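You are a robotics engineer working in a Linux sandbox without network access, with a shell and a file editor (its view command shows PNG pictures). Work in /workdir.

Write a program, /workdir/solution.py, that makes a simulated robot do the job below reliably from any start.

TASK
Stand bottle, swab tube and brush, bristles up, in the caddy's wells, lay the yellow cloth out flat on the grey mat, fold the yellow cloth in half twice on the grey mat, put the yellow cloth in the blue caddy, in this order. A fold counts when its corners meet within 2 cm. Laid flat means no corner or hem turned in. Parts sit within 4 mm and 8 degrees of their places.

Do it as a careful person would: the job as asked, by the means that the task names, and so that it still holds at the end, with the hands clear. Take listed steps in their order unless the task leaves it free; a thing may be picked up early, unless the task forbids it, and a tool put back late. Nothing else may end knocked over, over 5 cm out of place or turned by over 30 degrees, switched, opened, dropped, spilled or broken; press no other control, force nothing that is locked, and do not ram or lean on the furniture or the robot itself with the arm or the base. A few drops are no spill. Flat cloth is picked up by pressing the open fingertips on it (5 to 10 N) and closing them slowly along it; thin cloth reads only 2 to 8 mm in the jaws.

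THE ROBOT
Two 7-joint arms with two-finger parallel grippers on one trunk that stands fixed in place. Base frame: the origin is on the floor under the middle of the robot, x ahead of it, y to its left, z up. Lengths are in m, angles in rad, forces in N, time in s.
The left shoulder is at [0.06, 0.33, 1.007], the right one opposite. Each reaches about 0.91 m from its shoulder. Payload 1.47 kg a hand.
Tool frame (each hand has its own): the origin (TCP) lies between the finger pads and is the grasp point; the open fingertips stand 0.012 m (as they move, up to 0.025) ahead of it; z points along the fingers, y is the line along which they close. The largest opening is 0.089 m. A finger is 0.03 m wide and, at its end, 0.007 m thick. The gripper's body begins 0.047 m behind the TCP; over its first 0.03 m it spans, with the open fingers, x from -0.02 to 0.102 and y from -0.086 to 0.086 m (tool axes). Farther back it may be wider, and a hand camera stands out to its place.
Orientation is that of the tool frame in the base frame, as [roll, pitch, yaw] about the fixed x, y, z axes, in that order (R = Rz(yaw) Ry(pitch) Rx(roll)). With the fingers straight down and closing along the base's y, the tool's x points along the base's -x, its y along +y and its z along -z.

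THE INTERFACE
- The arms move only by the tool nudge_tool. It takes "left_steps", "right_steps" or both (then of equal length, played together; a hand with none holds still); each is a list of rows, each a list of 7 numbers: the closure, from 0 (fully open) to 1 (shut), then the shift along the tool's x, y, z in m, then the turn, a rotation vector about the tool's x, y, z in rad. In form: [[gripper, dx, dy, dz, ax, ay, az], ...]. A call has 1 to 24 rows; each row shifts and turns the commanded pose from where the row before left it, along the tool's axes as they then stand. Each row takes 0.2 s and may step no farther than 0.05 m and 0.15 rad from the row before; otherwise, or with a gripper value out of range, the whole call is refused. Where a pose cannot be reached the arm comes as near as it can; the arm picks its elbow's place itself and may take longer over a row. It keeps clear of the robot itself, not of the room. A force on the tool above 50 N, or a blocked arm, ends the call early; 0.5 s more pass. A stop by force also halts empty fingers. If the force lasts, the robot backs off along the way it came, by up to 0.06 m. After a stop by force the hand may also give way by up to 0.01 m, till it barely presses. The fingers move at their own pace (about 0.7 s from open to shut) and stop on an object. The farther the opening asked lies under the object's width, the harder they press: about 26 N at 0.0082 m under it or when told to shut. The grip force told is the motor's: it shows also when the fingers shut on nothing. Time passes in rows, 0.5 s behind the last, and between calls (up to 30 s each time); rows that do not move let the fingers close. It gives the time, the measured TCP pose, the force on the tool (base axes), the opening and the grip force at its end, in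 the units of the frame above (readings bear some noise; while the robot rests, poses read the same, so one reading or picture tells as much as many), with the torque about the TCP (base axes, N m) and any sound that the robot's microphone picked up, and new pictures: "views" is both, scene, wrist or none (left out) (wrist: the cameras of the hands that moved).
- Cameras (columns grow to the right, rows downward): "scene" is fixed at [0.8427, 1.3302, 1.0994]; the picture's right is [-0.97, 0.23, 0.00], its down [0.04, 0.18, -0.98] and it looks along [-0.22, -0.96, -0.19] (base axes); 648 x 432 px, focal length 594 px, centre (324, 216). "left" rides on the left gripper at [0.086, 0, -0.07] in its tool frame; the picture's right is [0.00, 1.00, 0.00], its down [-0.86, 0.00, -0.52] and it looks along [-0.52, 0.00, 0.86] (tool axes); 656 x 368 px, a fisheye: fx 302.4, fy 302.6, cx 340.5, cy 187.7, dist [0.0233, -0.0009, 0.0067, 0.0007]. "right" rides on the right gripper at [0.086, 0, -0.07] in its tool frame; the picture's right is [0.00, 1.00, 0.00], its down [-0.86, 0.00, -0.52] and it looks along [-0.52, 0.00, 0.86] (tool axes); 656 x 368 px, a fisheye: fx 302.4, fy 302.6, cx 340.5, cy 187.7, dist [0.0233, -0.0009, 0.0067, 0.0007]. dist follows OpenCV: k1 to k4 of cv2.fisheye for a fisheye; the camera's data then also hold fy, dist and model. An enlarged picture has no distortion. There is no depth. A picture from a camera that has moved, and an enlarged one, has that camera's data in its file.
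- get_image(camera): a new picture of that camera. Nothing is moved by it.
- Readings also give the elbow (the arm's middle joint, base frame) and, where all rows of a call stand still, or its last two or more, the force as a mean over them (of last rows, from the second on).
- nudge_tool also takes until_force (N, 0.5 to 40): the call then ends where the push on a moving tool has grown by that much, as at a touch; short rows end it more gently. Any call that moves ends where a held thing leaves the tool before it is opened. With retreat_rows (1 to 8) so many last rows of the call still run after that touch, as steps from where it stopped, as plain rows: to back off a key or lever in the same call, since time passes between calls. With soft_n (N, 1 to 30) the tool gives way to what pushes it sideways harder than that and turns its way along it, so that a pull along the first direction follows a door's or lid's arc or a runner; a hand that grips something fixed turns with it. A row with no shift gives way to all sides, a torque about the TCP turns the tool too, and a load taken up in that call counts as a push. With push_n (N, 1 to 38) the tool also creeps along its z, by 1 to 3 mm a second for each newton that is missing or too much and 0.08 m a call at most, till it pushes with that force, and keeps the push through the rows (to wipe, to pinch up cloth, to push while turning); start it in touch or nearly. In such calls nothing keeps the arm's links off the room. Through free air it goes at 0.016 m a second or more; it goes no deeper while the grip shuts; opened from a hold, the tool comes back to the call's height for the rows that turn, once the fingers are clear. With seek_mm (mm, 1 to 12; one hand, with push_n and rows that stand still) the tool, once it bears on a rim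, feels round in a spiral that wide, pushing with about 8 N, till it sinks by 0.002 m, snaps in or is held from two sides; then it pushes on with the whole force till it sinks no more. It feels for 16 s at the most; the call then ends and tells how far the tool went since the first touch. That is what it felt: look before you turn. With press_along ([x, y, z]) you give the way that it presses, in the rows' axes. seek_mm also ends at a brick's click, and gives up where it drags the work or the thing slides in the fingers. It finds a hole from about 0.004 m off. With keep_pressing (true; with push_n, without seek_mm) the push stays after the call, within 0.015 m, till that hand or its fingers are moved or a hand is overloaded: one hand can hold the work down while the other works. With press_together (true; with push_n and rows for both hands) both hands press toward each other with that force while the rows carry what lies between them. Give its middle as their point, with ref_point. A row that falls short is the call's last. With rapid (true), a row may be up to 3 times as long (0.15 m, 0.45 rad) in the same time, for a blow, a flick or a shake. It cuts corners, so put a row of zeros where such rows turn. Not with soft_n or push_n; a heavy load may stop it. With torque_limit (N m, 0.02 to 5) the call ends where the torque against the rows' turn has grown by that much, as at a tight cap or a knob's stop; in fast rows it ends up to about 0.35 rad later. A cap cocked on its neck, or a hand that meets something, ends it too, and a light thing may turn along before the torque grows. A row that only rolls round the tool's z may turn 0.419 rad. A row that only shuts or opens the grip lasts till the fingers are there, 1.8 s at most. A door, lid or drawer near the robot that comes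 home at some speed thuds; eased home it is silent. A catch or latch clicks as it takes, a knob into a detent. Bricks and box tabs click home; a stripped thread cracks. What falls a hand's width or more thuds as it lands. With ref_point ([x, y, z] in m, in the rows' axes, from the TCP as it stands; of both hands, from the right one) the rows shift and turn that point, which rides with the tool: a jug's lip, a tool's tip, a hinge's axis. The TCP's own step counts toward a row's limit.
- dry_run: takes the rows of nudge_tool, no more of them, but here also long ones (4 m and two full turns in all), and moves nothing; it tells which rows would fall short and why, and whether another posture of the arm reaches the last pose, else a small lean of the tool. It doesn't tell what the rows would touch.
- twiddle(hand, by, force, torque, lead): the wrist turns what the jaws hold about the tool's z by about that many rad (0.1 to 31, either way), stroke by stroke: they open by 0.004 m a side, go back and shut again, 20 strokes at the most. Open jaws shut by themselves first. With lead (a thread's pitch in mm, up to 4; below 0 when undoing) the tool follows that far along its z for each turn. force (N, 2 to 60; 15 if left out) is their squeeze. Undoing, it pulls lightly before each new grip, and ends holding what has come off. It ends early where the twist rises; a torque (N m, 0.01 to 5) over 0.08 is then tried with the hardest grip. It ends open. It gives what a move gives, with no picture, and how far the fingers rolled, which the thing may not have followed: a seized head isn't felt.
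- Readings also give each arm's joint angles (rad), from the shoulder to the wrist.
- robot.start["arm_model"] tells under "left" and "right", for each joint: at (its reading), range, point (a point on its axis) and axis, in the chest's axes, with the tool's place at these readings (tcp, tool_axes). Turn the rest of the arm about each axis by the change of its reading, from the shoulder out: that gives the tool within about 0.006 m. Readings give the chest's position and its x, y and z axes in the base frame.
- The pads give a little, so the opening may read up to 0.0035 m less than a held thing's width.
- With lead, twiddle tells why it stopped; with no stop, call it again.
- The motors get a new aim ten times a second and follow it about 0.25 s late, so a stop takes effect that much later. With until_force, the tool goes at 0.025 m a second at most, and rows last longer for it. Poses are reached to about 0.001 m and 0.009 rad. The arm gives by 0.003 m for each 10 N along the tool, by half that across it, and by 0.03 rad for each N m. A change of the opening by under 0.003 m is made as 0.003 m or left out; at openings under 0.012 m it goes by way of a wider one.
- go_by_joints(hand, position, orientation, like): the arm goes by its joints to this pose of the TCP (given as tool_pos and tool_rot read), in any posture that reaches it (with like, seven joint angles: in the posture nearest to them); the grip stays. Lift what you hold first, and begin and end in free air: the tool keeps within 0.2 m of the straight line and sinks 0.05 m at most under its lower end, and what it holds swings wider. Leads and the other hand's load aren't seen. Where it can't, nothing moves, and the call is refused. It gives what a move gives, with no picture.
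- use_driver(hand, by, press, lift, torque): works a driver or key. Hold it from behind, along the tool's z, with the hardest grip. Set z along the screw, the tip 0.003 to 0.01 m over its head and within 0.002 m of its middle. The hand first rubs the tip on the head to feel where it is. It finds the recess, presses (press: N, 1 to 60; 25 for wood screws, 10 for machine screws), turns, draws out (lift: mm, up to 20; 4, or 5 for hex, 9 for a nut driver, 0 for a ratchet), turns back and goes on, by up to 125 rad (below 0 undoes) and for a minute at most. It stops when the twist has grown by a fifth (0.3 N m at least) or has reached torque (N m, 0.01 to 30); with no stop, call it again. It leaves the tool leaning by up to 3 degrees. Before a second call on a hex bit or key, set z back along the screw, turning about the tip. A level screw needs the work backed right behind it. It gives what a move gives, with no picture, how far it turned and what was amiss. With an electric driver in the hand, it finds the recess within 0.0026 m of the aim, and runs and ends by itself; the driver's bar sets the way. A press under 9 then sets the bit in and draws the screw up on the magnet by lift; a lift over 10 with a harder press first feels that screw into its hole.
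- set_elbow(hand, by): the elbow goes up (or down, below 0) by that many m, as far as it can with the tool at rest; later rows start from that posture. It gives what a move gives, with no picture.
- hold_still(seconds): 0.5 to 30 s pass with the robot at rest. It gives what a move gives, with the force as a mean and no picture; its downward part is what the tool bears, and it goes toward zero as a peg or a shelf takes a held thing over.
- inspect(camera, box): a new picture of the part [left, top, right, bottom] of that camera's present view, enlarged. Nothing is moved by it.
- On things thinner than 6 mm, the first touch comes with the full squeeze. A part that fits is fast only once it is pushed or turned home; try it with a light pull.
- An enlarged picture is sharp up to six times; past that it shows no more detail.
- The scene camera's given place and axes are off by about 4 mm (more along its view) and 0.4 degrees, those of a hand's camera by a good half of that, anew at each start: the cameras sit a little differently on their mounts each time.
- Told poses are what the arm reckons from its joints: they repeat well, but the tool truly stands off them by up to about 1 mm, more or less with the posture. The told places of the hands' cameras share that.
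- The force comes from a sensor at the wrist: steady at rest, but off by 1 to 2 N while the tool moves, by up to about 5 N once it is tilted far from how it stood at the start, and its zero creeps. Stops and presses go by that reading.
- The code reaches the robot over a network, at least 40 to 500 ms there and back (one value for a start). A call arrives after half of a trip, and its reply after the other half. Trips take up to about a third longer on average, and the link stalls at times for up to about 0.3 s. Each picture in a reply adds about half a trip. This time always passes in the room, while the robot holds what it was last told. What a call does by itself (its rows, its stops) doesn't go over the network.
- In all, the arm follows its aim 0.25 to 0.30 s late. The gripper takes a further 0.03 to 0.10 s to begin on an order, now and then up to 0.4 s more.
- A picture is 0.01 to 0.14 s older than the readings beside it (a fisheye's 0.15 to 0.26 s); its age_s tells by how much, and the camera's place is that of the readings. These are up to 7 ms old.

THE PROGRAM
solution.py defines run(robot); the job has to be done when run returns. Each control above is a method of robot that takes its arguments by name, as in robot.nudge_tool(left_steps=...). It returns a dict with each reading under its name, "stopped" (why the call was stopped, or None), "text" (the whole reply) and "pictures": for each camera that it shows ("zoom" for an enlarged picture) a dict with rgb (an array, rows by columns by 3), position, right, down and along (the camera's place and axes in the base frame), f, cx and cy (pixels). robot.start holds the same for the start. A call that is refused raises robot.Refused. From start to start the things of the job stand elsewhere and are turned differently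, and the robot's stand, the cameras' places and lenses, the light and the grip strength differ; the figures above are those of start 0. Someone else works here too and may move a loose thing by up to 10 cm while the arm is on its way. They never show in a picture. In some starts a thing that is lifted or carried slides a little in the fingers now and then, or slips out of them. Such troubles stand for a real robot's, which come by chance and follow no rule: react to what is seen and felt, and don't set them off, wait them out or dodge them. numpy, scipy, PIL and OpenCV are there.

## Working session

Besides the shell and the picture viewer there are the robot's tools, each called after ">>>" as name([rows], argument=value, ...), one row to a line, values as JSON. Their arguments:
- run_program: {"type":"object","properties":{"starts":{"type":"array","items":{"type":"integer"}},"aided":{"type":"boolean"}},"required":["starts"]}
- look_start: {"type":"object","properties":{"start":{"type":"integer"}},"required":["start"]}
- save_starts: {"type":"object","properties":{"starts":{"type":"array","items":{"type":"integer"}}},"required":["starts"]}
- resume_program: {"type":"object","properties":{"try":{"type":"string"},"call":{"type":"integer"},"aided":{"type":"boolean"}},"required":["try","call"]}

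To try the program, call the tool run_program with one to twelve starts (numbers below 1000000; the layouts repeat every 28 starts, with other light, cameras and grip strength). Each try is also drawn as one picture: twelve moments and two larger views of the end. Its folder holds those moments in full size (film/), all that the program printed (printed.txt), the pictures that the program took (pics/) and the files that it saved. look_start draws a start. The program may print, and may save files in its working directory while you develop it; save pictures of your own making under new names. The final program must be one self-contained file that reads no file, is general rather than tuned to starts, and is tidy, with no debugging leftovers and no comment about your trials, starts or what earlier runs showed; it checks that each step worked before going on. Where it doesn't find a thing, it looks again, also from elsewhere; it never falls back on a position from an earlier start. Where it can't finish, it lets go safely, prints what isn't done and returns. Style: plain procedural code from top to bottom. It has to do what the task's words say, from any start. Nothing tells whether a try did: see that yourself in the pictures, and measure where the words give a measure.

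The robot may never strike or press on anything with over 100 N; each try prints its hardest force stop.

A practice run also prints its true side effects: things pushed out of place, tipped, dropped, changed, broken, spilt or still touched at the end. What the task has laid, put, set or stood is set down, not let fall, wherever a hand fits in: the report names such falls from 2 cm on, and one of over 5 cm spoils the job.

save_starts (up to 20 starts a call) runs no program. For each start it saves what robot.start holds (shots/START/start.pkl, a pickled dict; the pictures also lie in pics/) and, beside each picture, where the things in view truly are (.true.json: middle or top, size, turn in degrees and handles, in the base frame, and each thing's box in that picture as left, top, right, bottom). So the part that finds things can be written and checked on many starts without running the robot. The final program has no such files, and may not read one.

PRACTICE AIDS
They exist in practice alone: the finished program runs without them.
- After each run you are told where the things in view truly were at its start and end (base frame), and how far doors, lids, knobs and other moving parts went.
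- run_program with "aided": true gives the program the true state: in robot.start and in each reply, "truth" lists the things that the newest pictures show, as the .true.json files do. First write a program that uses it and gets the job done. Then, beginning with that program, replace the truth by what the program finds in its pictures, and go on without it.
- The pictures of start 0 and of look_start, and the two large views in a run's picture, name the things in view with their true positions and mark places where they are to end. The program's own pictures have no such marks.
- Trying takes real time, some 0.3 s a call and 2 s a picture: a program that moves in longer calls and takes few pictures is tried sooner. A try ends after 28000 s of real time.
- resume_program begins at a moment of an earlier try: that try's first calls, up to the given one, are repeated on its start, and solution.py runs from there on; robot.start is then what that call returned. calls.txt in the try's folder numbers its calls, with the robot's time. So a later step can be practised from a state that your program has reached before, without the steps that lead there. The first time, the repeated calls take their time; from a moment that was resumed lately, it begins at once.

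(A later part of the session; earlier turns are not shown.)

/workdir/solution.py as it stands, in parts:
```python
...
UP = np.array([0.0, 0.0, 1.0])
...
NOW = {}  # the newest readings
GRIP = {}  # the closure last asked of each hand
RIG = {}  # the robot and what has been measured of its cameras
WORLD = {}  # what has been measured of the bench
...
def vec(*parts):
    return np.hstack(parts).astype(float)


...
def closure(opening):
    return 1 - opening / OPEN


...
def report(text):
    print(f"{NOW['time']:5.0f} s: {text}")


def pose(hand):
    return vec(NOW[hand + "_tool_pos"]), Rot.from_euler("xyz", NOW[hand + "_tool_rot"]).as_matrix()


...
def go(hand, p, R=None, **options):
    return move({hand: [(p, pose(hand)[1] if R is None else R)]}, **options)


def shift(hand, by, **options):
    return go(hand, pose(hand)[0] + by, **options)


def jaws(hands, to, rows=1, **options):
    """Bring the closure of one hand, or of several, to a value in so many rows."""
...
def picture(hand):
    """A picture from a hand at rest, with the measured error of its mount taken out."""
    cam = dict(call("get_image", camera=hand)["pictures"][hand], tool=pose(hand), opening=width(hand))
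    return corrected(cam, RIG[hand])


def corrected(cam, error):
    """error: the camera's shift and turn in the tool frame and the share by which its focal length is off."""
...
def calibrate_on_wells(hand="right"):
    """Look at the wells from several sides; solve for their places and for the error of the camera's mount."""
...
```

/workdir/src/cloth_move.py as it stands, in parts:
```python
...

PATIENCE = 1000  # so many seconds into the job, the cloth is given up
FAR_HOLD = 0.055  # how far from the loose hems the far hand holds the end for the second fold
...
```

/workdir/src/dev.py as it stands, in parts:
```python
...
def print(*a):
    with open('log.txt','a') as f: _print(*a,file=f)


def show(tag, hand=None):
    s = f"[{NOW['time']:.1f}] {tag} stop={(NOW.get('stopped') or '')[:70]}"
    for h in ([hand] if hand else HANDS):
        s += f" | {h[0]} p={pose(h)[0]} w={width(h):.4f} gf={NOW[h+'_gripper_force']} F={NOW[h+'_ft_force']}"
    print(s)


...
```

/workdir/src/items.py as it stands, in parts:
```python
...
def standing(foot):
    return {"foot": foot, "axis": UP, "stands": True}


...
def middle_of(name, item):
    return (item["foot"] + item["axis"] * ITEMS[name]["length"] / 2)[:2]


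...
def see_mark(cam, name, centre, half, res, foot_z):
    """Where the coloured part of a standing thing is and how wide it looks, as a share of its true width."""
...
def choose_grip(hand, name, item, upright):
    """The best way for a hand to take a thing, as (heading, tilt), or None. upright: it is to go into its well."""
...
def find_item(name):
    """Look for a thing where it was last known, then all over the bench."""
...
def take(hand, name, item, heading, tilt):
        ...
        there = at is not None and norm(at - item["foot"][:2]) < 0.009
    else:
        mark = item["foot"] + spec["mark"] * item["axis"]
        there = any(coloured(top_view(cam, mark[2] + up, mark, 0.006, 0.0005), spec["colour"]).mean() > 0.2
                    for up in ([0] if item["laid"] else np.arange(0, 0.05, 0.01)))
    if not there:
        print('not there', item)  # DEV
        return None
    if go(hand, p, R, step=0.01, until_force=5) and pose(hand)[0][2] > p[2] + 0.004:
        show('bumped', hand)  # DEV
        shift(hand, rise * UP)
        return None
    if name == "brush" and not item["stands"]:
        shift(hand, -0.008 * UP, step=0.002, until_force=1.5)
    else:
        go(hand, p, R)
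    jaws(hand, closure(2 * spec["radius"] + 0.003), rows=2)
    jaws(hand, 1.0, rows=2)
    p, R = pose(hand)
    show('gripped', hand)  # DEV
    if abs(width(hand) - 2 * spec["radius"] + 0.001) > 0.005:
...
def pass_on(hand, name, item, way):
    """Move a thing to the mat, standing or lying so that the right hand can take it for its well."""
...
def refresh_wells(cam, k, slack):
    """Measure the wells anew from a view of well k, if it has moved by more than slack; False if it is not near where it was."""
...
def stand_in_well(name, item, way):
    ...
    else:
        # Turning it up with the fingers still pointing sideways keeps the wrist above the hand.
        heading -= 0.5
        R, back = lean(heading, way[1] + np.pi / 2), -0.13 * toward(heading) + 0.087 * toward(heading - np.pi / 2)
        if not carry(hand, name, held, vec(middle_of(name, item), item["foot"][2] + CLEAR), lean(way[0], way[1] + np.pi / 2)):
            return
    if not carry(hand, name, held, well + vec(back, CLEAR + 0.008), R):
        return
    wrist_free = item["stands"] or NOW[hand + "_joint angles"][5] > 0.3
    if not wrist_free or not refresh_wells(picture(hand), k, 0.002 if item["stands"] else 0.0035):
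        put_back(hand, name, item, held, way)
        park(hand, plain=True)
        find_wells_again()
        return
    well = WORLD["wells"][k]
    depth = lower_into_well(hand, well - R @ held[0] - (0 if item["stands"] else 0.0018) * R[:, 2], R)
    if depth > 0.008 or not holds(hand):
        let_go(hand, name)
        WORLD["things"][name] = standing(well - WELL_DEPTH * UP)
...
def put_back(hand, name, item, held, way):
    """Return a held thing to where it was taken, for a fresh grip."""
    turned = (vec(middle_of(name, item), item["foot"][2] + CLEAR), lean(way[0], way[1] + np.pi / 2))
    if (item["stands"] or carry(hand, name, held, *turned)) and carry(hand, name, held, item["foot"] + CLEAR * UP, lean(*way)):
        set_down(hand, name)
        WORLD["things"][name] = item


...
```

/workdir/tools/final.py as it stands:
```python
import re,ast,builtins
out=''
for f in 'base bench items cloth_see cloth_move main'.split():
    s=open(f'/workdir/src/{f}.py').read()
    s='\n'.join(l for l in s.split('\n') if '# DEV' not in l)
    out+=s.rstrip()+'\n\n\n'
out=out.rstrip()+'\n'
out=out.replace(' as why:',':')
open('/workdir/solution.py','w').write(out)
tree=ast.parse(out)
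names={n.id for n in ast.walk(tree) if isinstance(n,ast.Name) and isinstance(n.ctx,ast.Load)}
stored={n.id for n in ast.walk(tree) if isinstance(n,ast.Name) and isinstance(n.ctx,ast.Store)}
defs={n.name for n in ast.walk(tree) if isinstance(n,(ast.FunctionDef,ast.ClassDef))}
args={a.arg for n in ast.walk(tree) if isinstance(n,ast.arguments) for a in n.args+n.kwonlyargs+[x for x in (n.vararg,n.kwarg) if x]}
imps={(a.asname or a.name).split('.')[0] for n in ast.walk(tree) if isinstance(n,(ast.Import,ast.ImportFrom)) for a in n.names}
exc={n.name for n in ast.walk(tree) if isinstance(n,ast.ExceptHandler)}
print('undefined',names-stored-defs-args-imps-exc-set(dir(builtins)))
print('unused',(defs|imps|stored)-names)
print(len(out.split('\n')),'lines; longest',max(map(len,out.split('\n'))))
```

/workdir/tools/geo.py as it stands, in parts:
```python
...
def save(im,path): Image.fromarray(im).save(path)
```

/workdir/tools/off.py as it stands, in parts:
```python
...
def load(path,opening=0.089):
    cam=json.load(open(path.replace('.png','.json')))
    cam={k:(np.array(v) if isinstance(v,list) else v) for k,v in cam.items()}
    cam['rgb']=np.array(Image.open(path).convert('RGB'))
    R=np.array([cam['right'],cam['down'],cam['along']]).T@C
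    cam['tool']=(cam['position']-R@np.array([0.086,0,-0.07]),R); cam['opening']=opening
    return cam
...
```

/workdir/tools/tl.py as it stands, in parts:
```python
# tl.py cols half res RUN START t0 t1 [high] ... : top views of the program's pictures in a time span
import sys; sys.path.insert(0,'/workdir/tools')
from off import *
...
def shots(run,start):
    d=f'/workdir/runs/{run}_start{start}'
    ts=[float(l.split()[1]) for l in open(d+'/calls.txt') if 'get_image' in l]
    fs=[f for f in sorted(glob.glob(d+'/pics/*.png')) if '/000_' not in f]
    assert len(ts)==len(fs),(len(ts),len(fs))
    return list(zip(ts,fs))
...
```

View /workdir/out/t.jpg

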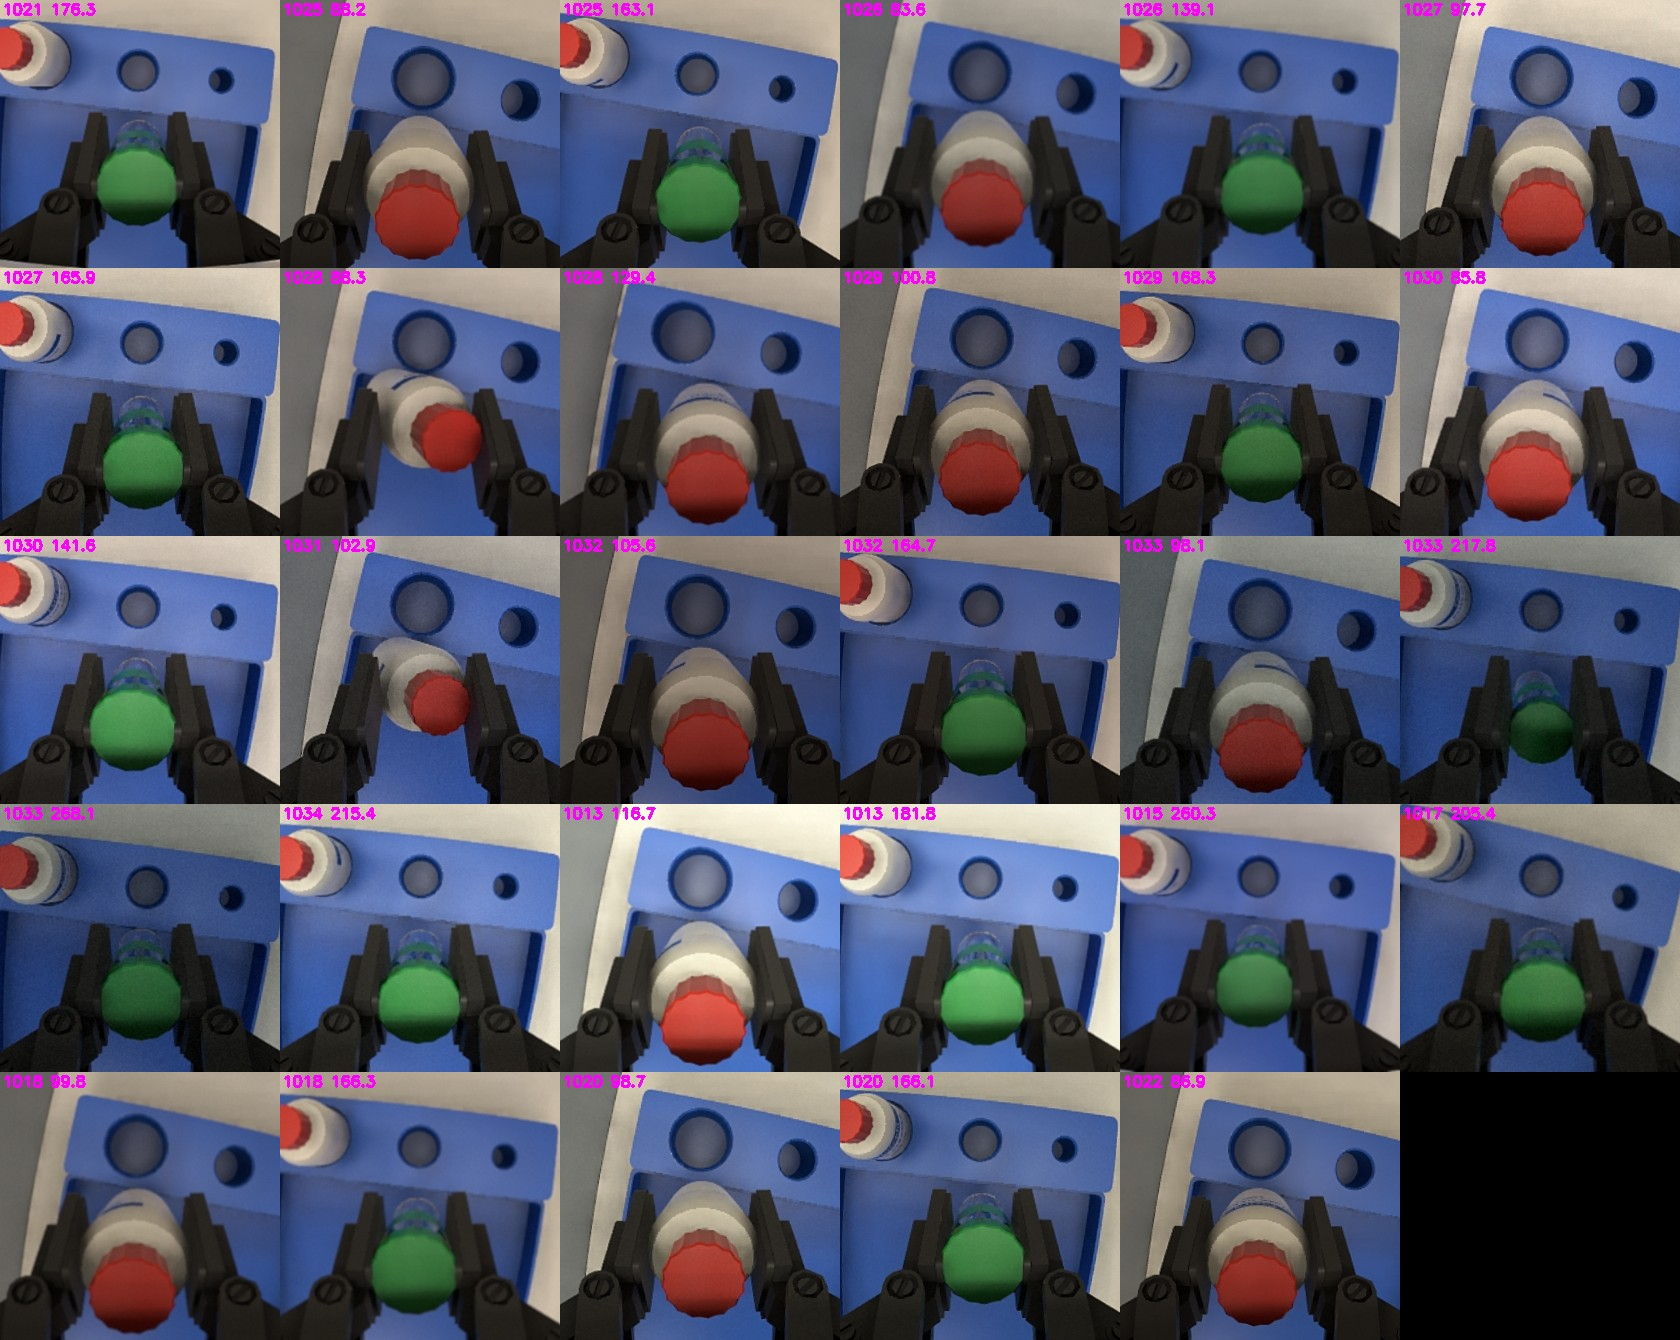

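```bash
cd /workdir && python3 - <<'E'
def edit(p,pairs):
    s=open(p).read()
    for a,b in pairs:
        assert s.count(a)==1,(a,s.count(a))
        s=s.replace(a,b)
    open(p,'w').write(s)
edit('src/items.py',[
('''    if go(hand, p, R, step=0.01, until_force=5) and pose(hand)[0][2] > p[2] + 0.004:
        show('bumped', hand)  # DEV
        shift(hand, rise * UP)
        return None
''','''    bumped = go(hand, p, R, step=0.01, until_force=5) and pose(hand)[0][2] > p[2] + 0.004
    if bumped and not item["stands"]:
        # Beside the caddy's wall the fingers only fit when they are barely wider than the thing.
        print('   bump', pose(hand)[0] - p, NOW[hand + '_ft_force'], NOW[hand + '_moment'])  # DEV
        shift(hand, 0.025 * UP)
        jaws(hand, closure(2 * spec["radius"] + 0.008), rows=2)
        bumped = go(hand, p, R, step=0.01, until_force=5) and pose(hand)[0][2] > p[2] + 0.6 * spec["radius"]
        print('   again', pose(hand)[0] - p, NOW[hand + '_ft_force'], NOW[hand + '_moment'], NOW['stopped'])  # DEV
        p = pose(hand)[0] + 0.001 * UP
    if bumped:
        shift(hand, rise * UP)
        return None
'''),
('''    wrist_free = item["stands"] or NOW[hand + "_joint angles"][5] > 0.3
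    if not wrist_free or not refresh_wells(picture(hand), k, 0.002 if item["stands"] else 0.0035):
''','''    cam, foot = picture(hand), pose(hand)[0] + R @ held[0]
    if name == "bottle" and item["stands"] and see_mark(cam, name, foot, 0.035, 0.0004, foot[2])[1] < 0.85:
        # Its cap looks small: it has slid down to its shoulder, where it hangs aslant.
        report("the bottle has slid in the fingers; taking it anew")
        put_back(hand, name, item, (held[0] - 0.025 * held[1], held[1]), way)
        return
    wrist_free = item["stands"] or NOW[hand + "_joint angles"][5] > 0.3
    if not wrist_free or not refresh_wells(cam, k, 0.002 if item["stands"] else 0.0035):
'''),
])
edit('src/cloth_move.py',[('PATIENCE = 1000 ','PATIENCE = 3000 ')])
E
python3 tools/final.py && cp solution.py final_v4.py
cat > /tmp/j.py <<'E'
import sys; sys.path.insert(0,'/workdir/tools')
from off import *
from tl import shots
exec(open('/workdir/final_v4.py').read())
S=shots('094',1028); RIG.update(right=np.zeros(7),left=np.zeros(7)); WORLD.update(table=0.74,table_doubt=0.0005)
it=iter([f for t,f in S if t>15]); look=lambda hand,*a,**k: corrected(load(next(it)),RIG[hand]); calibrate_on_wells()
src=open('/workdir/final_v4.py').read()
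src=src.replace('        shift(hand, 0.025 * UP)\n        jaws(',"        print('   bump', pose(hand)[0] - p, NOW[hand + '_ft_force'], NOW[hand + '_moment'])\n        shift(hand, 0.025 * UP)\n        jaws(")
src=src.replace('        p = pose(hand)[0] + 0.001 * UP\n',"        print('   again', pose(hand)[0] - p, NOW[hand + '_ft_force'], NOW[hand + '_moment'], NOW['stopped'])\n        p = pose(hand)[0] + 0.001 * UP\n")
src+=f'''

whole_run = run


def run(robot):
    global put_cloth_away
    if robot.start["time"] > 1:
        RIG.update(robot=robot, left=np.zeros(7), right=np.array({RIG['right'].tolist()}))
        NOW.update(robot.start); GRIP.update(left=0.0, right=0.0)
        WORLD.update(table=0.74, table_doubt=0.0005, done=["bottle"], heap=np.zeros((0, 4)), edge=0.5, mat=vec(0.71, 0.08, 0),
                     wells=np.array([[0.792, -0.159, 0.78], [0.791, -0.228, 0.78], [0.790, -0.288, 0.78]]),
                     things={{"bottle": standing(vec(0.792, -0.159, 0.743)), "swab tube": standing(vec(0.68, -0.16, 0.744))}})
        for _ in range(2):
            item = find_item("swab tube")
            print(item)
            if middle_of("swab tube", item)[1] > -0.1:
                break
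            pass_on("right", "swab tube", item, choose_grip("right", "swab tube", item, False))
        return
    if "truth" in robot.start:
        put_cloth_away = lambda: None
    whole_run(robot)
'''
open('/workdir/solution.py','w').write(src)
E
python3 /tmp/j.py && python3 -m py_compile solution.py
```

```text
undefined set()
unused {'_'}
1921 lines; longest 140
```

>>> resume_program(try="094_start1028", call=104, aided=true)

```text
start 1028: the program ran to its end; ended at 228 s after 18 calls; force stops 0; side effects: none; picture: runs/095_start1028/film.png
truly, at the start (base frame, m): flux cleaner bottle middle [0.569, 0.31, 0.79], turned 80.0 degrees; swab tube middle [0.545, 0.384, 0.784], turned -84.0 degrees; flux brush middle [0.545, 0.483, 0.747], turned -168.0 degrees; yellow cloth middle [0.749, 0.373, 0.76], its own corners [[0.779, 0.406, 0.741], [0.839, 0.322, 0.759], [0.807, 0.309, 0.748], [0.627, 0.417, 0.741]], 28% lying open; grey mat top [0.71, 0.08, 0.742], turned -90.0 degrees; blue caddy top [0.647, -0.24, 0.744], turned -90.0 degrees
truly, at the end (base frame, m): flux cleaner bottle middle [0.787, -0.159, 0.794], turned 58.0 degrees; swab tube middle [0.636, -0.002, 0.755], turned -149.0 degrees; flux brush middle [0.545, 0.483, 0.747], turned -168.0 degrees; yellow cloth middle [0.749, 0.373, 0.76], its own corners [[0.779, 0.406, 0.741], [0.839, 0.322, 0.759], [0.807, 0.309, 0.748], [0.627, 0.417, 0.741]], 28% lying open; grey mat top [0.71, 0.08, 0.742], turned -90.0 degrees; blue caddy top [0.651, -0.223, 0.744], turned -90.0 degrees; blue caddy middle [0.679, -0.223, 0.76], turned -90.0 degrees
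{'foot': array([ 0.71866804, -0.16549772,  0.7575    ]), 'axis': array([-0.99014067,  0.1400766 ,  0.        ]), 'stands': False, 'laid': None}
   bump [3.62751645e-04 7.07970714e-05 9.64816163e-03] [0.3, 0.0, 0.4] [-0.01, -0.02, 0.02]
   again [6.27516451e-05 7.70797071e-04 1.04816163e-03] [0.2, 0.5, 0.1] [-0.08, 0.03, -0.01] None
{'foot': array([ 0.65754325, -0.0370498 ,  0.7555    ]), 'axis': array([-0.49966913,  0.86621635,  0.        ]), 'stands': False, 'laid': True}
```

```bash
cd /workdir; ls -la solution.py final_v4.py final_v3.py; cat tools/final.py; tail -40 solution.py; diff final_v3.py final_v4.py
```

```text
-rw-r--r-- 1 agent agent 92657 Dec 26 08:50 final_v3.py
-rw-r--r-- 1 agent agent 93464 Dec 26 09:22 final_v4.py
-rw-r--r-- 1 agent agent 94787 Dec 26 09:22 solution.py
import re,ast,builtins
out=''
for f in 'base bench items cloth_see cloth_move main'.split():
    s=open(f'/workdir/src/{f}.py').read()
    s='\n'.join(l for l in s.split('\n') if '# DEV' not in l)
    out+=s.rstrip()+'\n\n\n'
out=out.rstrip()+'\n'
out=out.replace(' as why:',':')
open('/workdir/solution.py','w').write(out)
tree=ast.parse(out)
names={n.id for n in ast.walk(tree) if isinstance(n,ast.Name) and isinstance(n.ctx,ast.Load)}
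stored={n.id for n in ast.walk(tree) if isinstance(n,ast.Name) and isinstance(n.ctx,ast.Store)}
defs={n.name for n in ast.walk(tree) if isinstance(n,(ast.FunctionDef,ast.ClassDef))}
args={a.arg for n in ast.walk(tree) if isinstance(n,ast.arguments) for a in n.args+n.kwonlyargs+[x for x in (n.vararg,n.kwarg) if x]}
imps={(a.asname or a.name).split('.')[0] for n in ast.walk(tree) if isinstance(n,(ast.Import,ast.ImportFrom)) for a in n.names}
exc={n.name for n in ast.walk(tree) if isinstance(n,ast.ExceptHandler)}
print('undefined',names-stored-defs-args-imps-exc-set(dir(builtins)))
print('unused',(defs|imps|stored)-names)
print(len(out.split('\n')),'lines; longest',max(map(len,out.split('\n'))))
    WORLD.update(table=0.74, table_doubt=0.01, done=[], things={}, heap=np.zeros((0, 4)))
    try:
        get_ready()
        for name in ITEMS:
            put_away(name)
        put_cloth_away()
        WORLD["done"].append("yellow cloth")
        find_wells_again()
        for name in ITEMS:
            if not in_well(name):
                WORLD["done"].remove(name)
                put_away(name)
    except (Trouble, ValueError, robot.Refused) as trouble:
        report(f"stopped, because {trouble}")
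    let_go_of_all()
    left_over = [name for name in [*ITEMS, "yellow cloth"] if name not in WORLD["done"]]
    print("Not put away: " + ", ".join(left_over) if left_over else "All is in the caddy.")


whole_run = run


def run(robot):
    global put_cloth_away
    if robot.start["time"] > 1:
        RIG.update(robot=robot, left=np.zeros(7), right=np.array([0.001403671974048077, -0.0032677715478921974, -0.0007320155224180482, -0.005006037503229145, -0.0010461432675889174, 0.006453317759772931, -0.0010204767809684052]))
        NOW.update(robot.start); GRIP.update(left=0.0, right=0.0)
        WORLD.update(table=0.74, table_doubt=0.0005, done=["bottle"], heap=np.zeros((0, 4)), edge=0.5, mat=vec(0.71, 0.08, 0),
                     wells=np.array([[0.792, -0.159, 0.78], [0.791, -0.228, 0.78], [0.790, -0.288, 0.78]]),
                     things={"bottle": standing(vec(0.792, -0.159, 0.743)), "swab tube": standing(vec(0.68, -0.16, 0.744))})
        for _ in range(2):
            item = find_item("swab tube")
            print(item)
            if middle_of("swab tube", item)[1] > -0.1:
                break
            pass_on("right", "swab tube", item, choose_grip("right", "swab tube", item, False))
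        return
    if "truth" in robot.start:
        put_cloth_away = lambda: None
    whole_run(robot)
807c807,814
<     if go(hand, p, R, step=0.01, until_force=5) and pose(hand)[0][2] > p[2] + 0.004:
---
>     bumped = go(hand, p, R, step=0.01, until_force=5) and pose(hand)[0][2] > p[2] + 0.004
>     if bumped and not item["stands"]:
>         # Beside the caddy's wall the fingers only fit when they are barely wider than the thing.
>         shift(hand, 0.025 * UP)
>         jaws(hand, closure(2 * spec["radius"] + 0.008), rows=2)
>         bumped = go(hand, p, R, step=0.01, until_force=5) and pose(hand)[0][2] > p[2] + 0.6 * spec["radius"]
>         p = pose(hand)[0] + 0.001 * UP
>     if bumped:
954a962,967
>     cam, foot = picture(hand), pose(hand)[0] + R @ held[0]
>     if name == "bottle" and item["stands"] and see_mark(cam, name, foot, 0.035, 0.0004, foot[2])[1] < 0.85:
>         # Its cap looks small: it has slid down to its shoulder, where it hangs aslant.
>         report("the bottle has slid in the fingers; taking it anew")
>         put_back(hand, name, item, (held[0] - 0.025 * held[1], held[1]), way)
>         return
956c969
<     if not wrist_free or not refresh_wells(picture(hand), k, 0.002 if item["stands"] else 0.0035):
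---
>     if not wrist_free or not refresh_wells(cam, k, 0.002 if item["stands"] else 0.0035):
1665c1678
< PATIENCE = 1000  # so many seconds into the job, the cloth is given up
---
> PATIENCE = 3000  # so many seconds into the job, the cloth is given up
```

>>> run_program(starts=[1031,1025,1026,1027], aided=true)

```text
start 1031: the program ran to its end; ended at 559 s after 239 calls; force stops 0; side effects: none; picture: runs/096_start1031/film.png
truly, at the start (base frame, m): flux cleaner bottle middle [0.543, 0.302, 0.79], turned -72.0 degrees; swab tube middle [0.636, 0.575, 0.784], turned -17.0 degrees; flux brush middle [0.567, 0.484, 0.747], turned -176.0 degrees; yellow cloth middle [0.769, 0.402, 0.759], its own corners [[0.804, 0.424, 0.741], [0.843, 0.36, 0.757], [0.829, 0.351, 0.785], [0.643, 0.467, 0.741]], 28% lying open; grey mat top [0.71, 0.08, 0.742], turned -90.0 degrees; blue caddy top [0.647, -0.24, 0.744], turned -90.0 degrees
truly, at the end (base frame, m): flux cleaner bottle middle [0.782, -0.17, 0.794], turned -116.0 degrees; swab tube middle [0.781, -0.24, 0.788], turned -88.0 degrees; flux brush middle [0.78, -0.3, 0.808], turned 79.0 degrees; yellow cloth middle [0.769, 0.402, 0.759], its own corners [[0.804, 0.424, 0.741], [0.843, 0.36, 0.757], [0.829, 0.351, 0.785], [0.643, 0.467, 0.741]], 28% lying open; grey mat top [0.71, 0.08, 0.742], turned -90.0 degrees; blue caddy top [0.645, -0.232, 0.744], turned -90.0 degrees; blue caddy middle [0.673, -0.232, 0.76], turned -90.0 degrees
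  116 s: the bottle stands in its well
  187 s: the swab tube stands in its well
  540 s: the brush stands in its well
All is in the caddy.

start 1025: the program ran to its end; ended at 388 s after 200 calls; force stops 0; side effects: none; picture: runs/096_start1025/film.png
truly, at the start (base frame, m): flux cleaner bottle middle [0.534, 0.322, 0.79], turned -93.0 degrees; swab tube middle [0.685, 0.515, 0.784], turned 132.0 degrees; flux brush middle [0.545, 0.502, 0.747], turned -174.0 degrees; yellow cloth middle [0.791, 0.38, 0.758], its own corners [[0.821, 0.419, 0.741], [0.863, 0.35, 0.759], [0.851, 0.314, 0.761], [0.666, 0.437, 0.741]], 30% lying open; grey mat top [0.71, 0.08, 0.742], turned -90.0 degrees; blue caddy top [0.647, -0.24, 0.744], turned -90.0 degrees; blue caddy middle [0.675, -0.24, 0.76], turned -90.0 degrees
truly, at the end (base frame, m): flux cleaner bottle middle [0.752, -0.195, 0.794], turned -109.0 degrees; swab tube middle [0.778, -0.261, 0.788], turned 73.0 degrees; flux brush middle [0.799, -0.316, 0.808], turned 80.0 degrees; yellow cloth middle [0.791, 0.38, 0.758], its own corners [[0.821, 0.419, 0.741], [0.863, 0.35, 0.759], [0.851, 0.314, 0.761], [0.666, 0.437, 0.741]], 30% lying open; grey mat top [0.71, 0.08, 0.742], turned -90.0 degrees; blue caddy top [0.648, -0.303, 0.744], turned -69.0 degrees; blue caddy middle [0.674, -0.293, 0.76], turned -69.0 degrees
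  117 s: the bottle stands in its well
  173 s: the swab tube stands in its well
  379 s: the brush stands in its well
All is in the caddy.

start 1026: the program ran to its end; ended at 335 s after 178 calls; force stops 0; side effects: none; picture: runs/096_start1026/film.png
truly, at the start (base frame, m): flux cleaner bottle middle [0.556, 0.297, 0.79], turned -89.0 degrees; swab tube middle [0.547, 0.369, 0.784], turned -97.0 degrees; flux brush middle [0.661, 0.536, 0.747], turned 154.0 degrees; yellow cloth middle [0.791, 0.41, 0.757], its own corners [[0.809, 0.454, 0.741], [0.878, 0.397, 0.741], [0.861, 0.352, 0.76], [0.651, 0.439, 0.741]], 30% lying open; grey mat top [0.71, 0.08, 0.742], turned -90.0 degrees; blue caddy top [0.647, -0.24, 0.744], turned -90.0 degrees
truly, at the end (base frame, m): flux cleaner bottle middle [0.786, -0.179, 0.794], turned -93.0 degrees; swab tube middle [0.789, -0.249, 0.788], turned -147.0 degrees; flux brush middle [0.791, -0.309, 0.808], turned -41.0 degrees; yellow cloth middle [0.791, 0.41, 0.757], its own corners [[0.809, 0.454, 0.741], [0.878, 0.397, 0.741], [0.861, 0.352, 0.76], [0.651, 0.439, 0.741]], 30% lying open; grey mat top [0.71, 0.08, 0.742], turned -90.0 degrees; blue caddy top [0.652, -0.246, 0.744], turned -88.0 degrees; blue caddy middle [0.68, -0.245, 0.76], turned -88.0 degrees
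   95 s: the bottle stands in its well
  151 s: the swab tube stands in its well
  321 s: the brush stands in its well
All is in the caddy.

start 1027: the program ran to its end; ended at 294 s after 132 calls; force stops 0; side effects: none; picture: runs/096_start1027/film.png
truly, at the start (base frame, m): flux cleaner bottle middle [0.567, 0.319, 0.79], turned -39.0 degrees; swab tube middle [0.614, 0.52, 0.784], turned -151.0 degrees; flux brush middle [0.562, 0.501, 0.747], turned 175.0 degrees; yellow cloth middle [0.752, 0.379, 0.758], its own corners [[0.773, 0.412, 0.741], [0.834, 0.347, 0.742], [0.796, 0.315, 0.759], [0.623, 0.445, 0.741]], 31% lying open; grey mat top [0.71, 0.08, 0.742], turned -90.0 degrees; blue caddy top [0.647, -0.24, 0.744], turned -90.0 degrees; blue caddy middle [0.675, -0.24, 0.76], turned -90.0 degrees
truly, at the end (base frame, m): flux cleaner bottle middle [0.787, -0.179, 0.794], turned -82.0 degrees; swab tube middle [0.788, -0.25, 0.788], turned 143.0 degrees; flux brush middle [0.789, -0.31, 0.808], turned -42.0 degrees; yellow cloth middle [0.752, 0.379, 0.758], its own corners [[0.773, 0.412, 0.741], [0.834, 0.347, 0.742], [0.796, 0.315, 0.759], [0.623, 0.445, 0.741]], 31% lying open; grey mat top [0.71, 0.08, 0.742], turned -90.0 degrees; blue caddy top [0.652, -0.243, 0.744], turned -89.0 degrees; blue caddy middle [0.68, -0.243, 0.76], turned -89.0 degrees
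  110 s: the bottle stands in its well
  178 s: the swab tube stands in its well
  281 s: the brush stands in its well
All is in the caddy.
```

```bash
cd /workdir; python3 tools/final.py; cmp solution.py final_v4.py && echo same; python3 -m py_compile solution.py && echo compiled; grep -nE "truth|pickle|DEV|snap\(|show\(|whole_run|open\(" solution.py; grep -n "PATIENCE" solution.py; tail -5 solution.py; echo; cat runs/096_start1025/printed.txt | tail -20; ls runs/096_start1025 runs/096_start1025/film; cat runs/096_start1031/printed.txt | tail
```

```text
undefined set()
unused {'_'}
1921 lines; longest 140
same
compiled
1678:PATIENCE = 3000  # so many seconds into the job, the cloth is given up
1858:        if NOW["time"] > PATIENCE:
    except (Trouble, ValueError, robot.Refused) as trouble:
        report(f"stopped, because {trouble}")
    let_go_of_all()
    left_over = [name for name in [*ITEMS, "yellow cloth"] if name not in WORLD["done"]]
    print("Not put away: " + ", ".join(left_over) if left_over else "All is in the caddy.")

  117 s: the bottle stands in its well
  173 s: the swab tube stands in its well
  379 s: the brush stands in its well
All is in the caddy.
runs/096_start1025:
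calls.txt
film
film.png
pics
printed.txt
solution.py

runs/096_start1025/film:
00_0s.png
01_21s.png
02_45s.png
03_65s.png
04_85s.png
05_126s.png
06_150s.png
07_194s.png
08_230s.png
09_274s.png
10_341s.png
11_388s.png
  116 s: the bottle stands in its well
  187 s: the swab tube stands in its well
  540 s: the brush stands in its well
All is in the caddy.
```

View /workdir/runs/096_start1025/film.png

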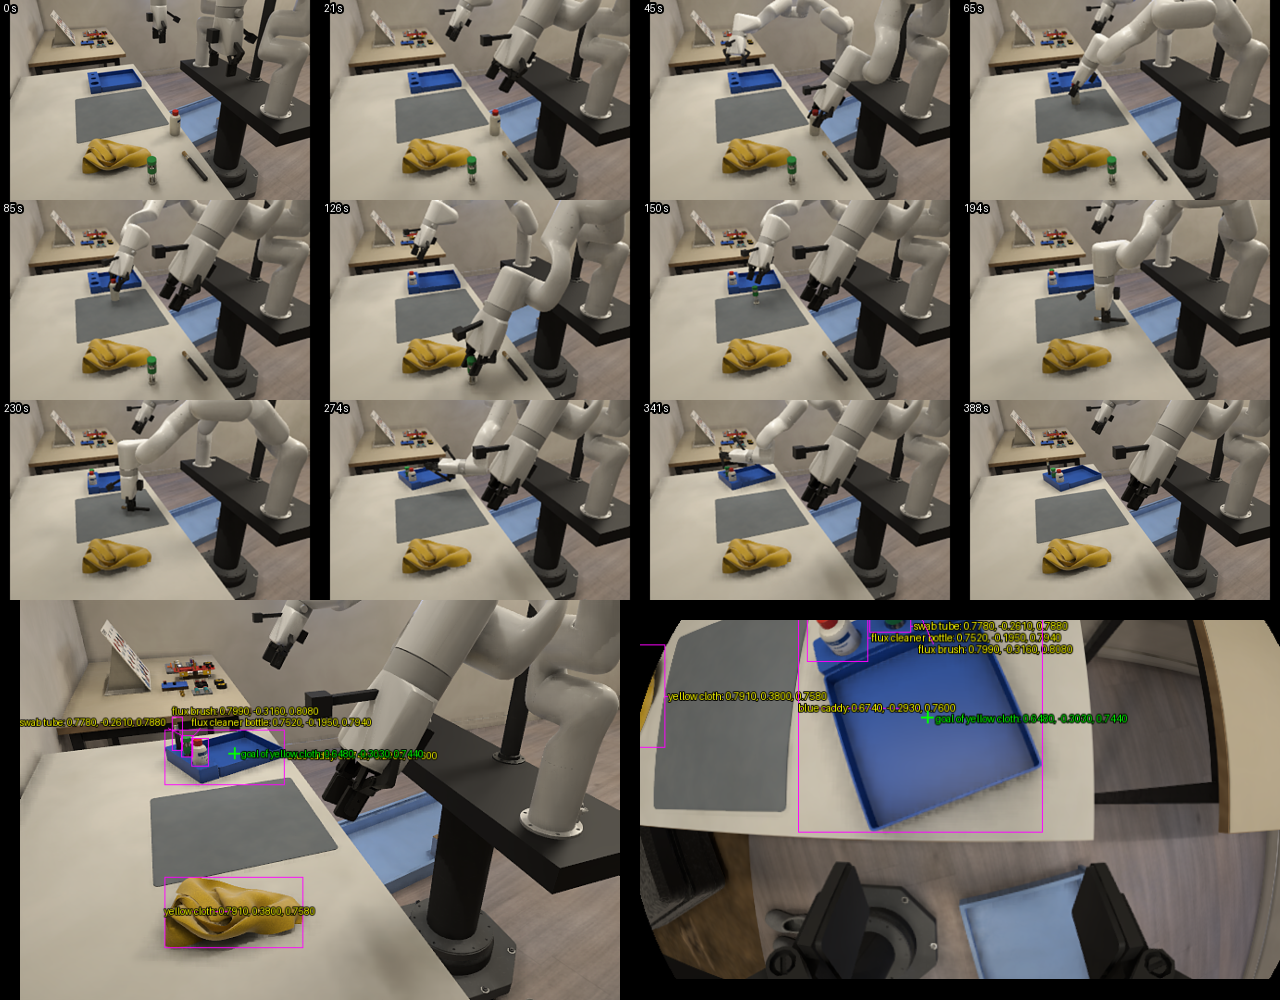

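```bash
cd /workdir; python3 - <<'E'
from PIL import Image
d='runs/096_start1025/film/'
ims=[Image.open(d+n).convert('RGB') for n in ['08_230s.png','09_274s.png','10_341s.png','11_388s.png']]
w,h=ims[0].size
o=Image.new('RGB',(1400,900))
for i,im in enumerate(ims):
    c=im.crop((int(w*.15),int(h*.15),int(w*.65),int(h*.6))).resize((700,450),Image.LANCZOS)
    o.paste(c,((i%2)*700,(i//2)*450))
o.save('/tmp/c1025.png')
E
awk 'NR>=118 && NR<=185' runs/096_start1025/calls.txt | cut -c1-210; grep -n "^def stand_in_well" -A75 solution.py | head -5; sed -n 940,1030p solution.py
```

```text
118 229.7 s nudge_tool
119 230.9 s nudge_tool
120 231.9 s nudge_tool
121 234.4 s nudge_tool
122 236.6 s nudge_tool
123 238.3 s nudge_tool
124 239.7 s nudge_tool
125 243.1 s nudge_tool
126 245.9 s nudge_tool
127 246.0 s get_image
128 249.4 s nudge_tool
129 249.5 s get_image
130 251.9 s nudge_tool
131 253.1 s nudge_tool
132 255.1 s nudge_tool
133 256.3 s nudge_tool
134 257.3 s nudge_tool
135 262.4 s nudge_tool
136 266.1 s nudge_tool
137 269.7 s nudge_tool
138 269.8 s get_image
139 273.8 s nudge_tool
140 277.4 s nudge_tool
141 282.1 s nudge_tool
142 283.2 s nudge_tool
143 285.9 s nudge_tool
144 286.9 s go_by_joints
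145 287.8 s go_by_joints
146 289.6 s nudge_tool
147 289.7 s get_image
148 292.1 s nudge_tool
149 292.2 s get_image
150 293.9 s nudge_tool
151 294.0 s get_image
152 297.4 s nudge_tool
153 297.5 s get_image
154 299.8 s nudge_tool
155 301.1 s nudge_tool
156 302.5 s nudge_tool
157 303.7 s nudge_tool
158 304.7 s nudge_tool
159 307.2 s nudge_tool
160 309.3 s nudge_tool
161 310.7 s nudge_tool
162 312.1 s nudge_tool
163 315.3 s nudge_tool
164 315.4 s get_image
165 318.8 s nudge_tool
166 318.9 s get_image
167 321.2 s nudge_tool
168 322.6 s nudge_tool
169 324.0 s nudge_tool
170 325.2 s nudge_tool
171 326.2 s nudge_tool
172 331.3 s nudge_tool
173 335.0 s nudge_tool
174 338.6 s nudge_tool
175 338.8 s get_image
176 341.5 s nudge_tool
177 344.1 s nudge_tool
178 362.5 s nudge_tool
179 364.6 s nudge_tool
180 365.8 s nudge_tool
181 367.9 s nudge_tool
182 371.6 s nudge_tool
183 371.7 s get_image
184 373.1 s nudge_tool
185 373.2 s get_image
946:def stand_in_well(name, item, way):
947-    hand, k = "right", ITEMS[name]["well"]
948-    held = take(hand, name, item, *way)
949-    if held is None:
950-        return
        jaws(hand, 1.0, rows=3, push_n=8, seek_mm=6, press_along=(-UP @ R).tolist())
        if over[2] - pose(hand)[0][2] > 0.008:
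            WORLD["wells"][:, :2] += (pose(hand)[0] - over)[:2] / 2
    return over[2] - pose(hand)[0][2]


def stand_in_well(name, item, way):
    hand, k = "right", ITEMS[name]["well"]
    held = take(hand, name, item, *way)
    if held is None:
        return
    well, heading = WORLD["wells"][k], outward(hand, WORLD["wells"][k])
    if item["stands"]:
        R, back = lean(heading, way[1]), -0.045 * toward(heading)
    else:
        # Turning it up with the fingers still pointing sideways keeps the wrist above the hand.
        heading -= 0.5
        R, back = lean(heading, way[1] + np.pi / 2), -0.13 * toward(heading) + 0.087 * toward(heading - np.pi / 2)
        if not carry(hand, name, held, vec(middle_of(name, item), item["foot"][2] + CLEAR), lean(way[0], way[1] + np.pi / 2)):
            return
    if not carry(hand, name, held, well + vec(back, CLEAR + 0.008), R):
        return
    cam, foot = picture(hand), pose(hand)[0] + R @ held[0]
    if name == "bottle" and item["stands"] and see_mark(cam, name, foot, 0.035, 0.0004, foot[2])[1] < 0.85:
        # Its cap looks small: it has slid down to its shoulder, where it hangs aslant.
        report("the bottle has slid in the fingers; taking it anew")
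        put_back(hand, name, item, (held[0] - 0.025 * held[1], held[1]), way)
        return
    wrist_free = item["stands"] or NOW[hand + "_joint angles"][5] > 0.3
    if not wrist_free or not refresh_wells(cam, k, 0.002 if item["stands"] else 0.0035):
        put_back(hand, name, item, held, way)
        park(hand, plain=True)
        find_wells_again()
        return
    well = WORLD["wells"][k]
    depth = lower_into_well(hand, well - R @ held[0] - (0 if item["stands"] else 0.0018) * R[:, 2], R)
    if depth > 0.008 or not holds(hand):
        let_go(hand, name)
        WORLD["things"][name] = standing(well - WELL_DEPTH * UP)
    else:
        shift(hand, CLEAR * UP)
        put_back(hand, name, item, (held[0] + min(depth, 0) * held[1], held[1]), way)


def put_back(hand, name, item, held, way):
    """Return a held thing to where it was taken, for a fresh grip."""
    turned = (vec(middle_of(name, item), item["foot"][2] + CLEAR), lean(way[0], way[1] + np.pi / 2))
    if (item["stands"] or carry(hand, name, held, *turned)) and carry(hand, name, held, item["foot"] + CLEAR * UP, lean(*way)):
        set_down(hand, name)
        WORLD["things"][name] = item


def in_well(name):
    """Look whether a thing stands in its well, top up and all the way down."""
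    spec = ITEMS[name]
    foot = WORLD["wells"][spec["well"]] - WELL_DEPTH * UP
    cam = look("right", foot, 0.29)
    at, size = see_mark(cam, name, foot, 0.04, 0.0004, foot[2])
    return at is not None and norm(at - foot[:2]) < 0.009 and 0.75 < size < (1.5 if name == "brush" else 1.15)


def near_its_well(name, within):
    item = WORLD["things"].get(name)
    return item is not None and item["stands"] and norm((item["foot"] - WORLD["wells"][ITEMS[name]["well"]])[:2]) < within


def put_away(name):
    for _ in range(12):
        item = find_item(name)
        if near_its_well(name, 0.11):
            find_wells_again()
        mark = item["foot"] + ITEMS[name]["mark"] * item["axis"]
        if name != "brush" and np.abs(mark[:2] - tray()[0]).max() < 0.155 and not near_its_well(name, 0.008):
            cams = [look("right", mark[:2] + vec(0, y), 0.27) for y in (-0.05, 0.05)]
            item = WORLD["things"][name] = see_leaning(cams, name, mark) or item
        hand = worker_for(middle_of(name, item))
        way = choose_grip(hand, name, item, True) if hand == "right" else None
        level = not item["stands"] or len({floor_at(item["foot"] + [0, y, 0]) for y in (-0.02, 0.02)}) == 1
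        if way is not None and level and not near_its_well(name, 0.008):
            stand_in_well(name, item, way)
        elif not near_its_well(name, 0.008):
            ways = [(h, choose_grip(h, name, item, False)) for h in (hand, other(hand))]
            hand, way = next(((h, w) for h, w in ways if w is not None), (None, None))
            if way is None:
                raise Trouble(f"the {name} is out of reach")
            pass_on(hand, name, item, way)
        if near_its_well(name, 0.008) and in_well(name):
            WORLD["done"].append(name)
            report(f"the {name} stands in its well")
            return
    raise Trouble(f"the {name} did not go into its well")
```

View /tmp/c1025.png

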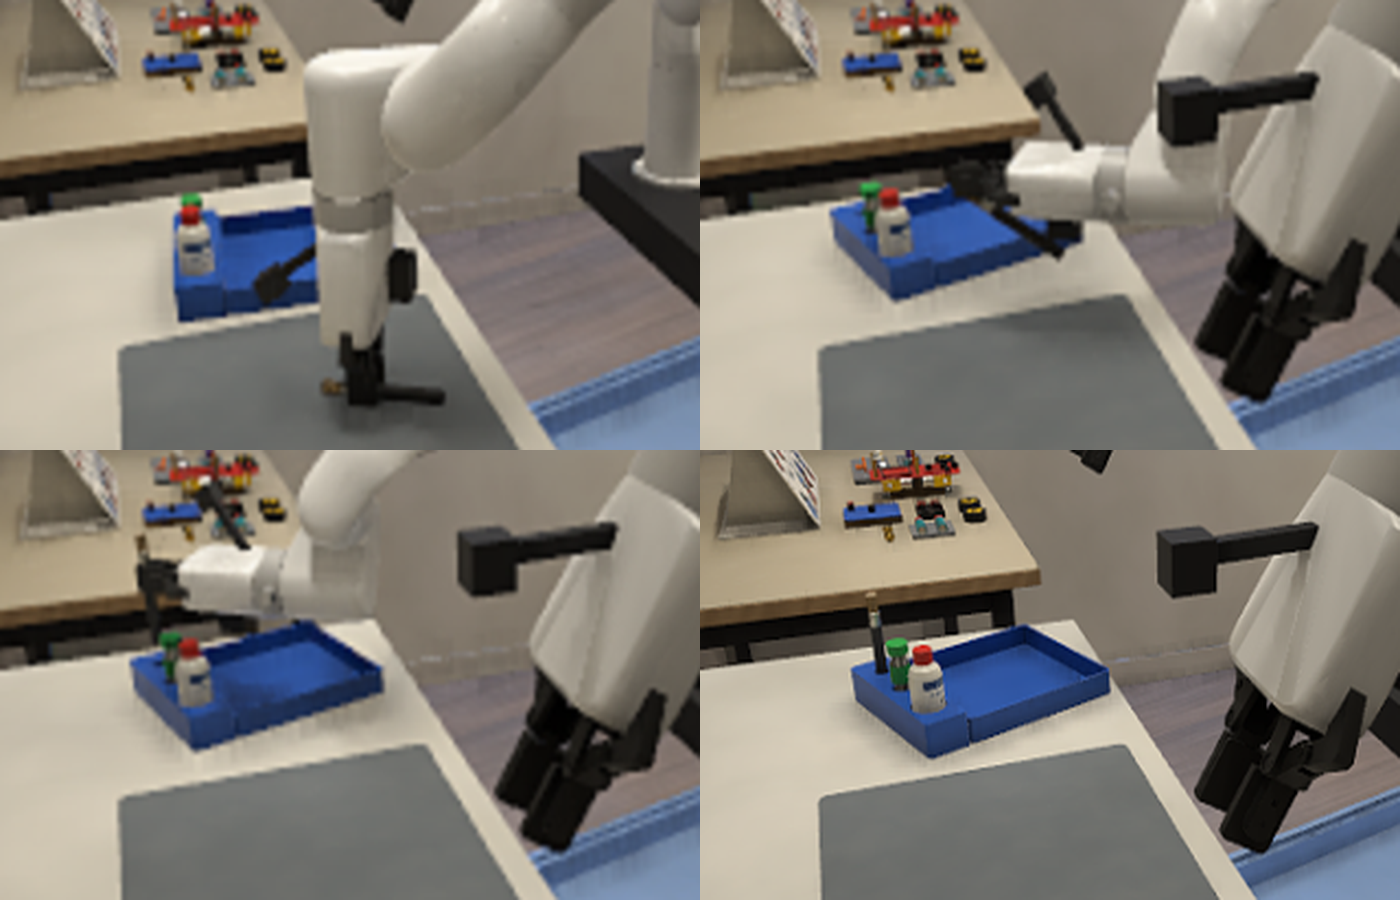

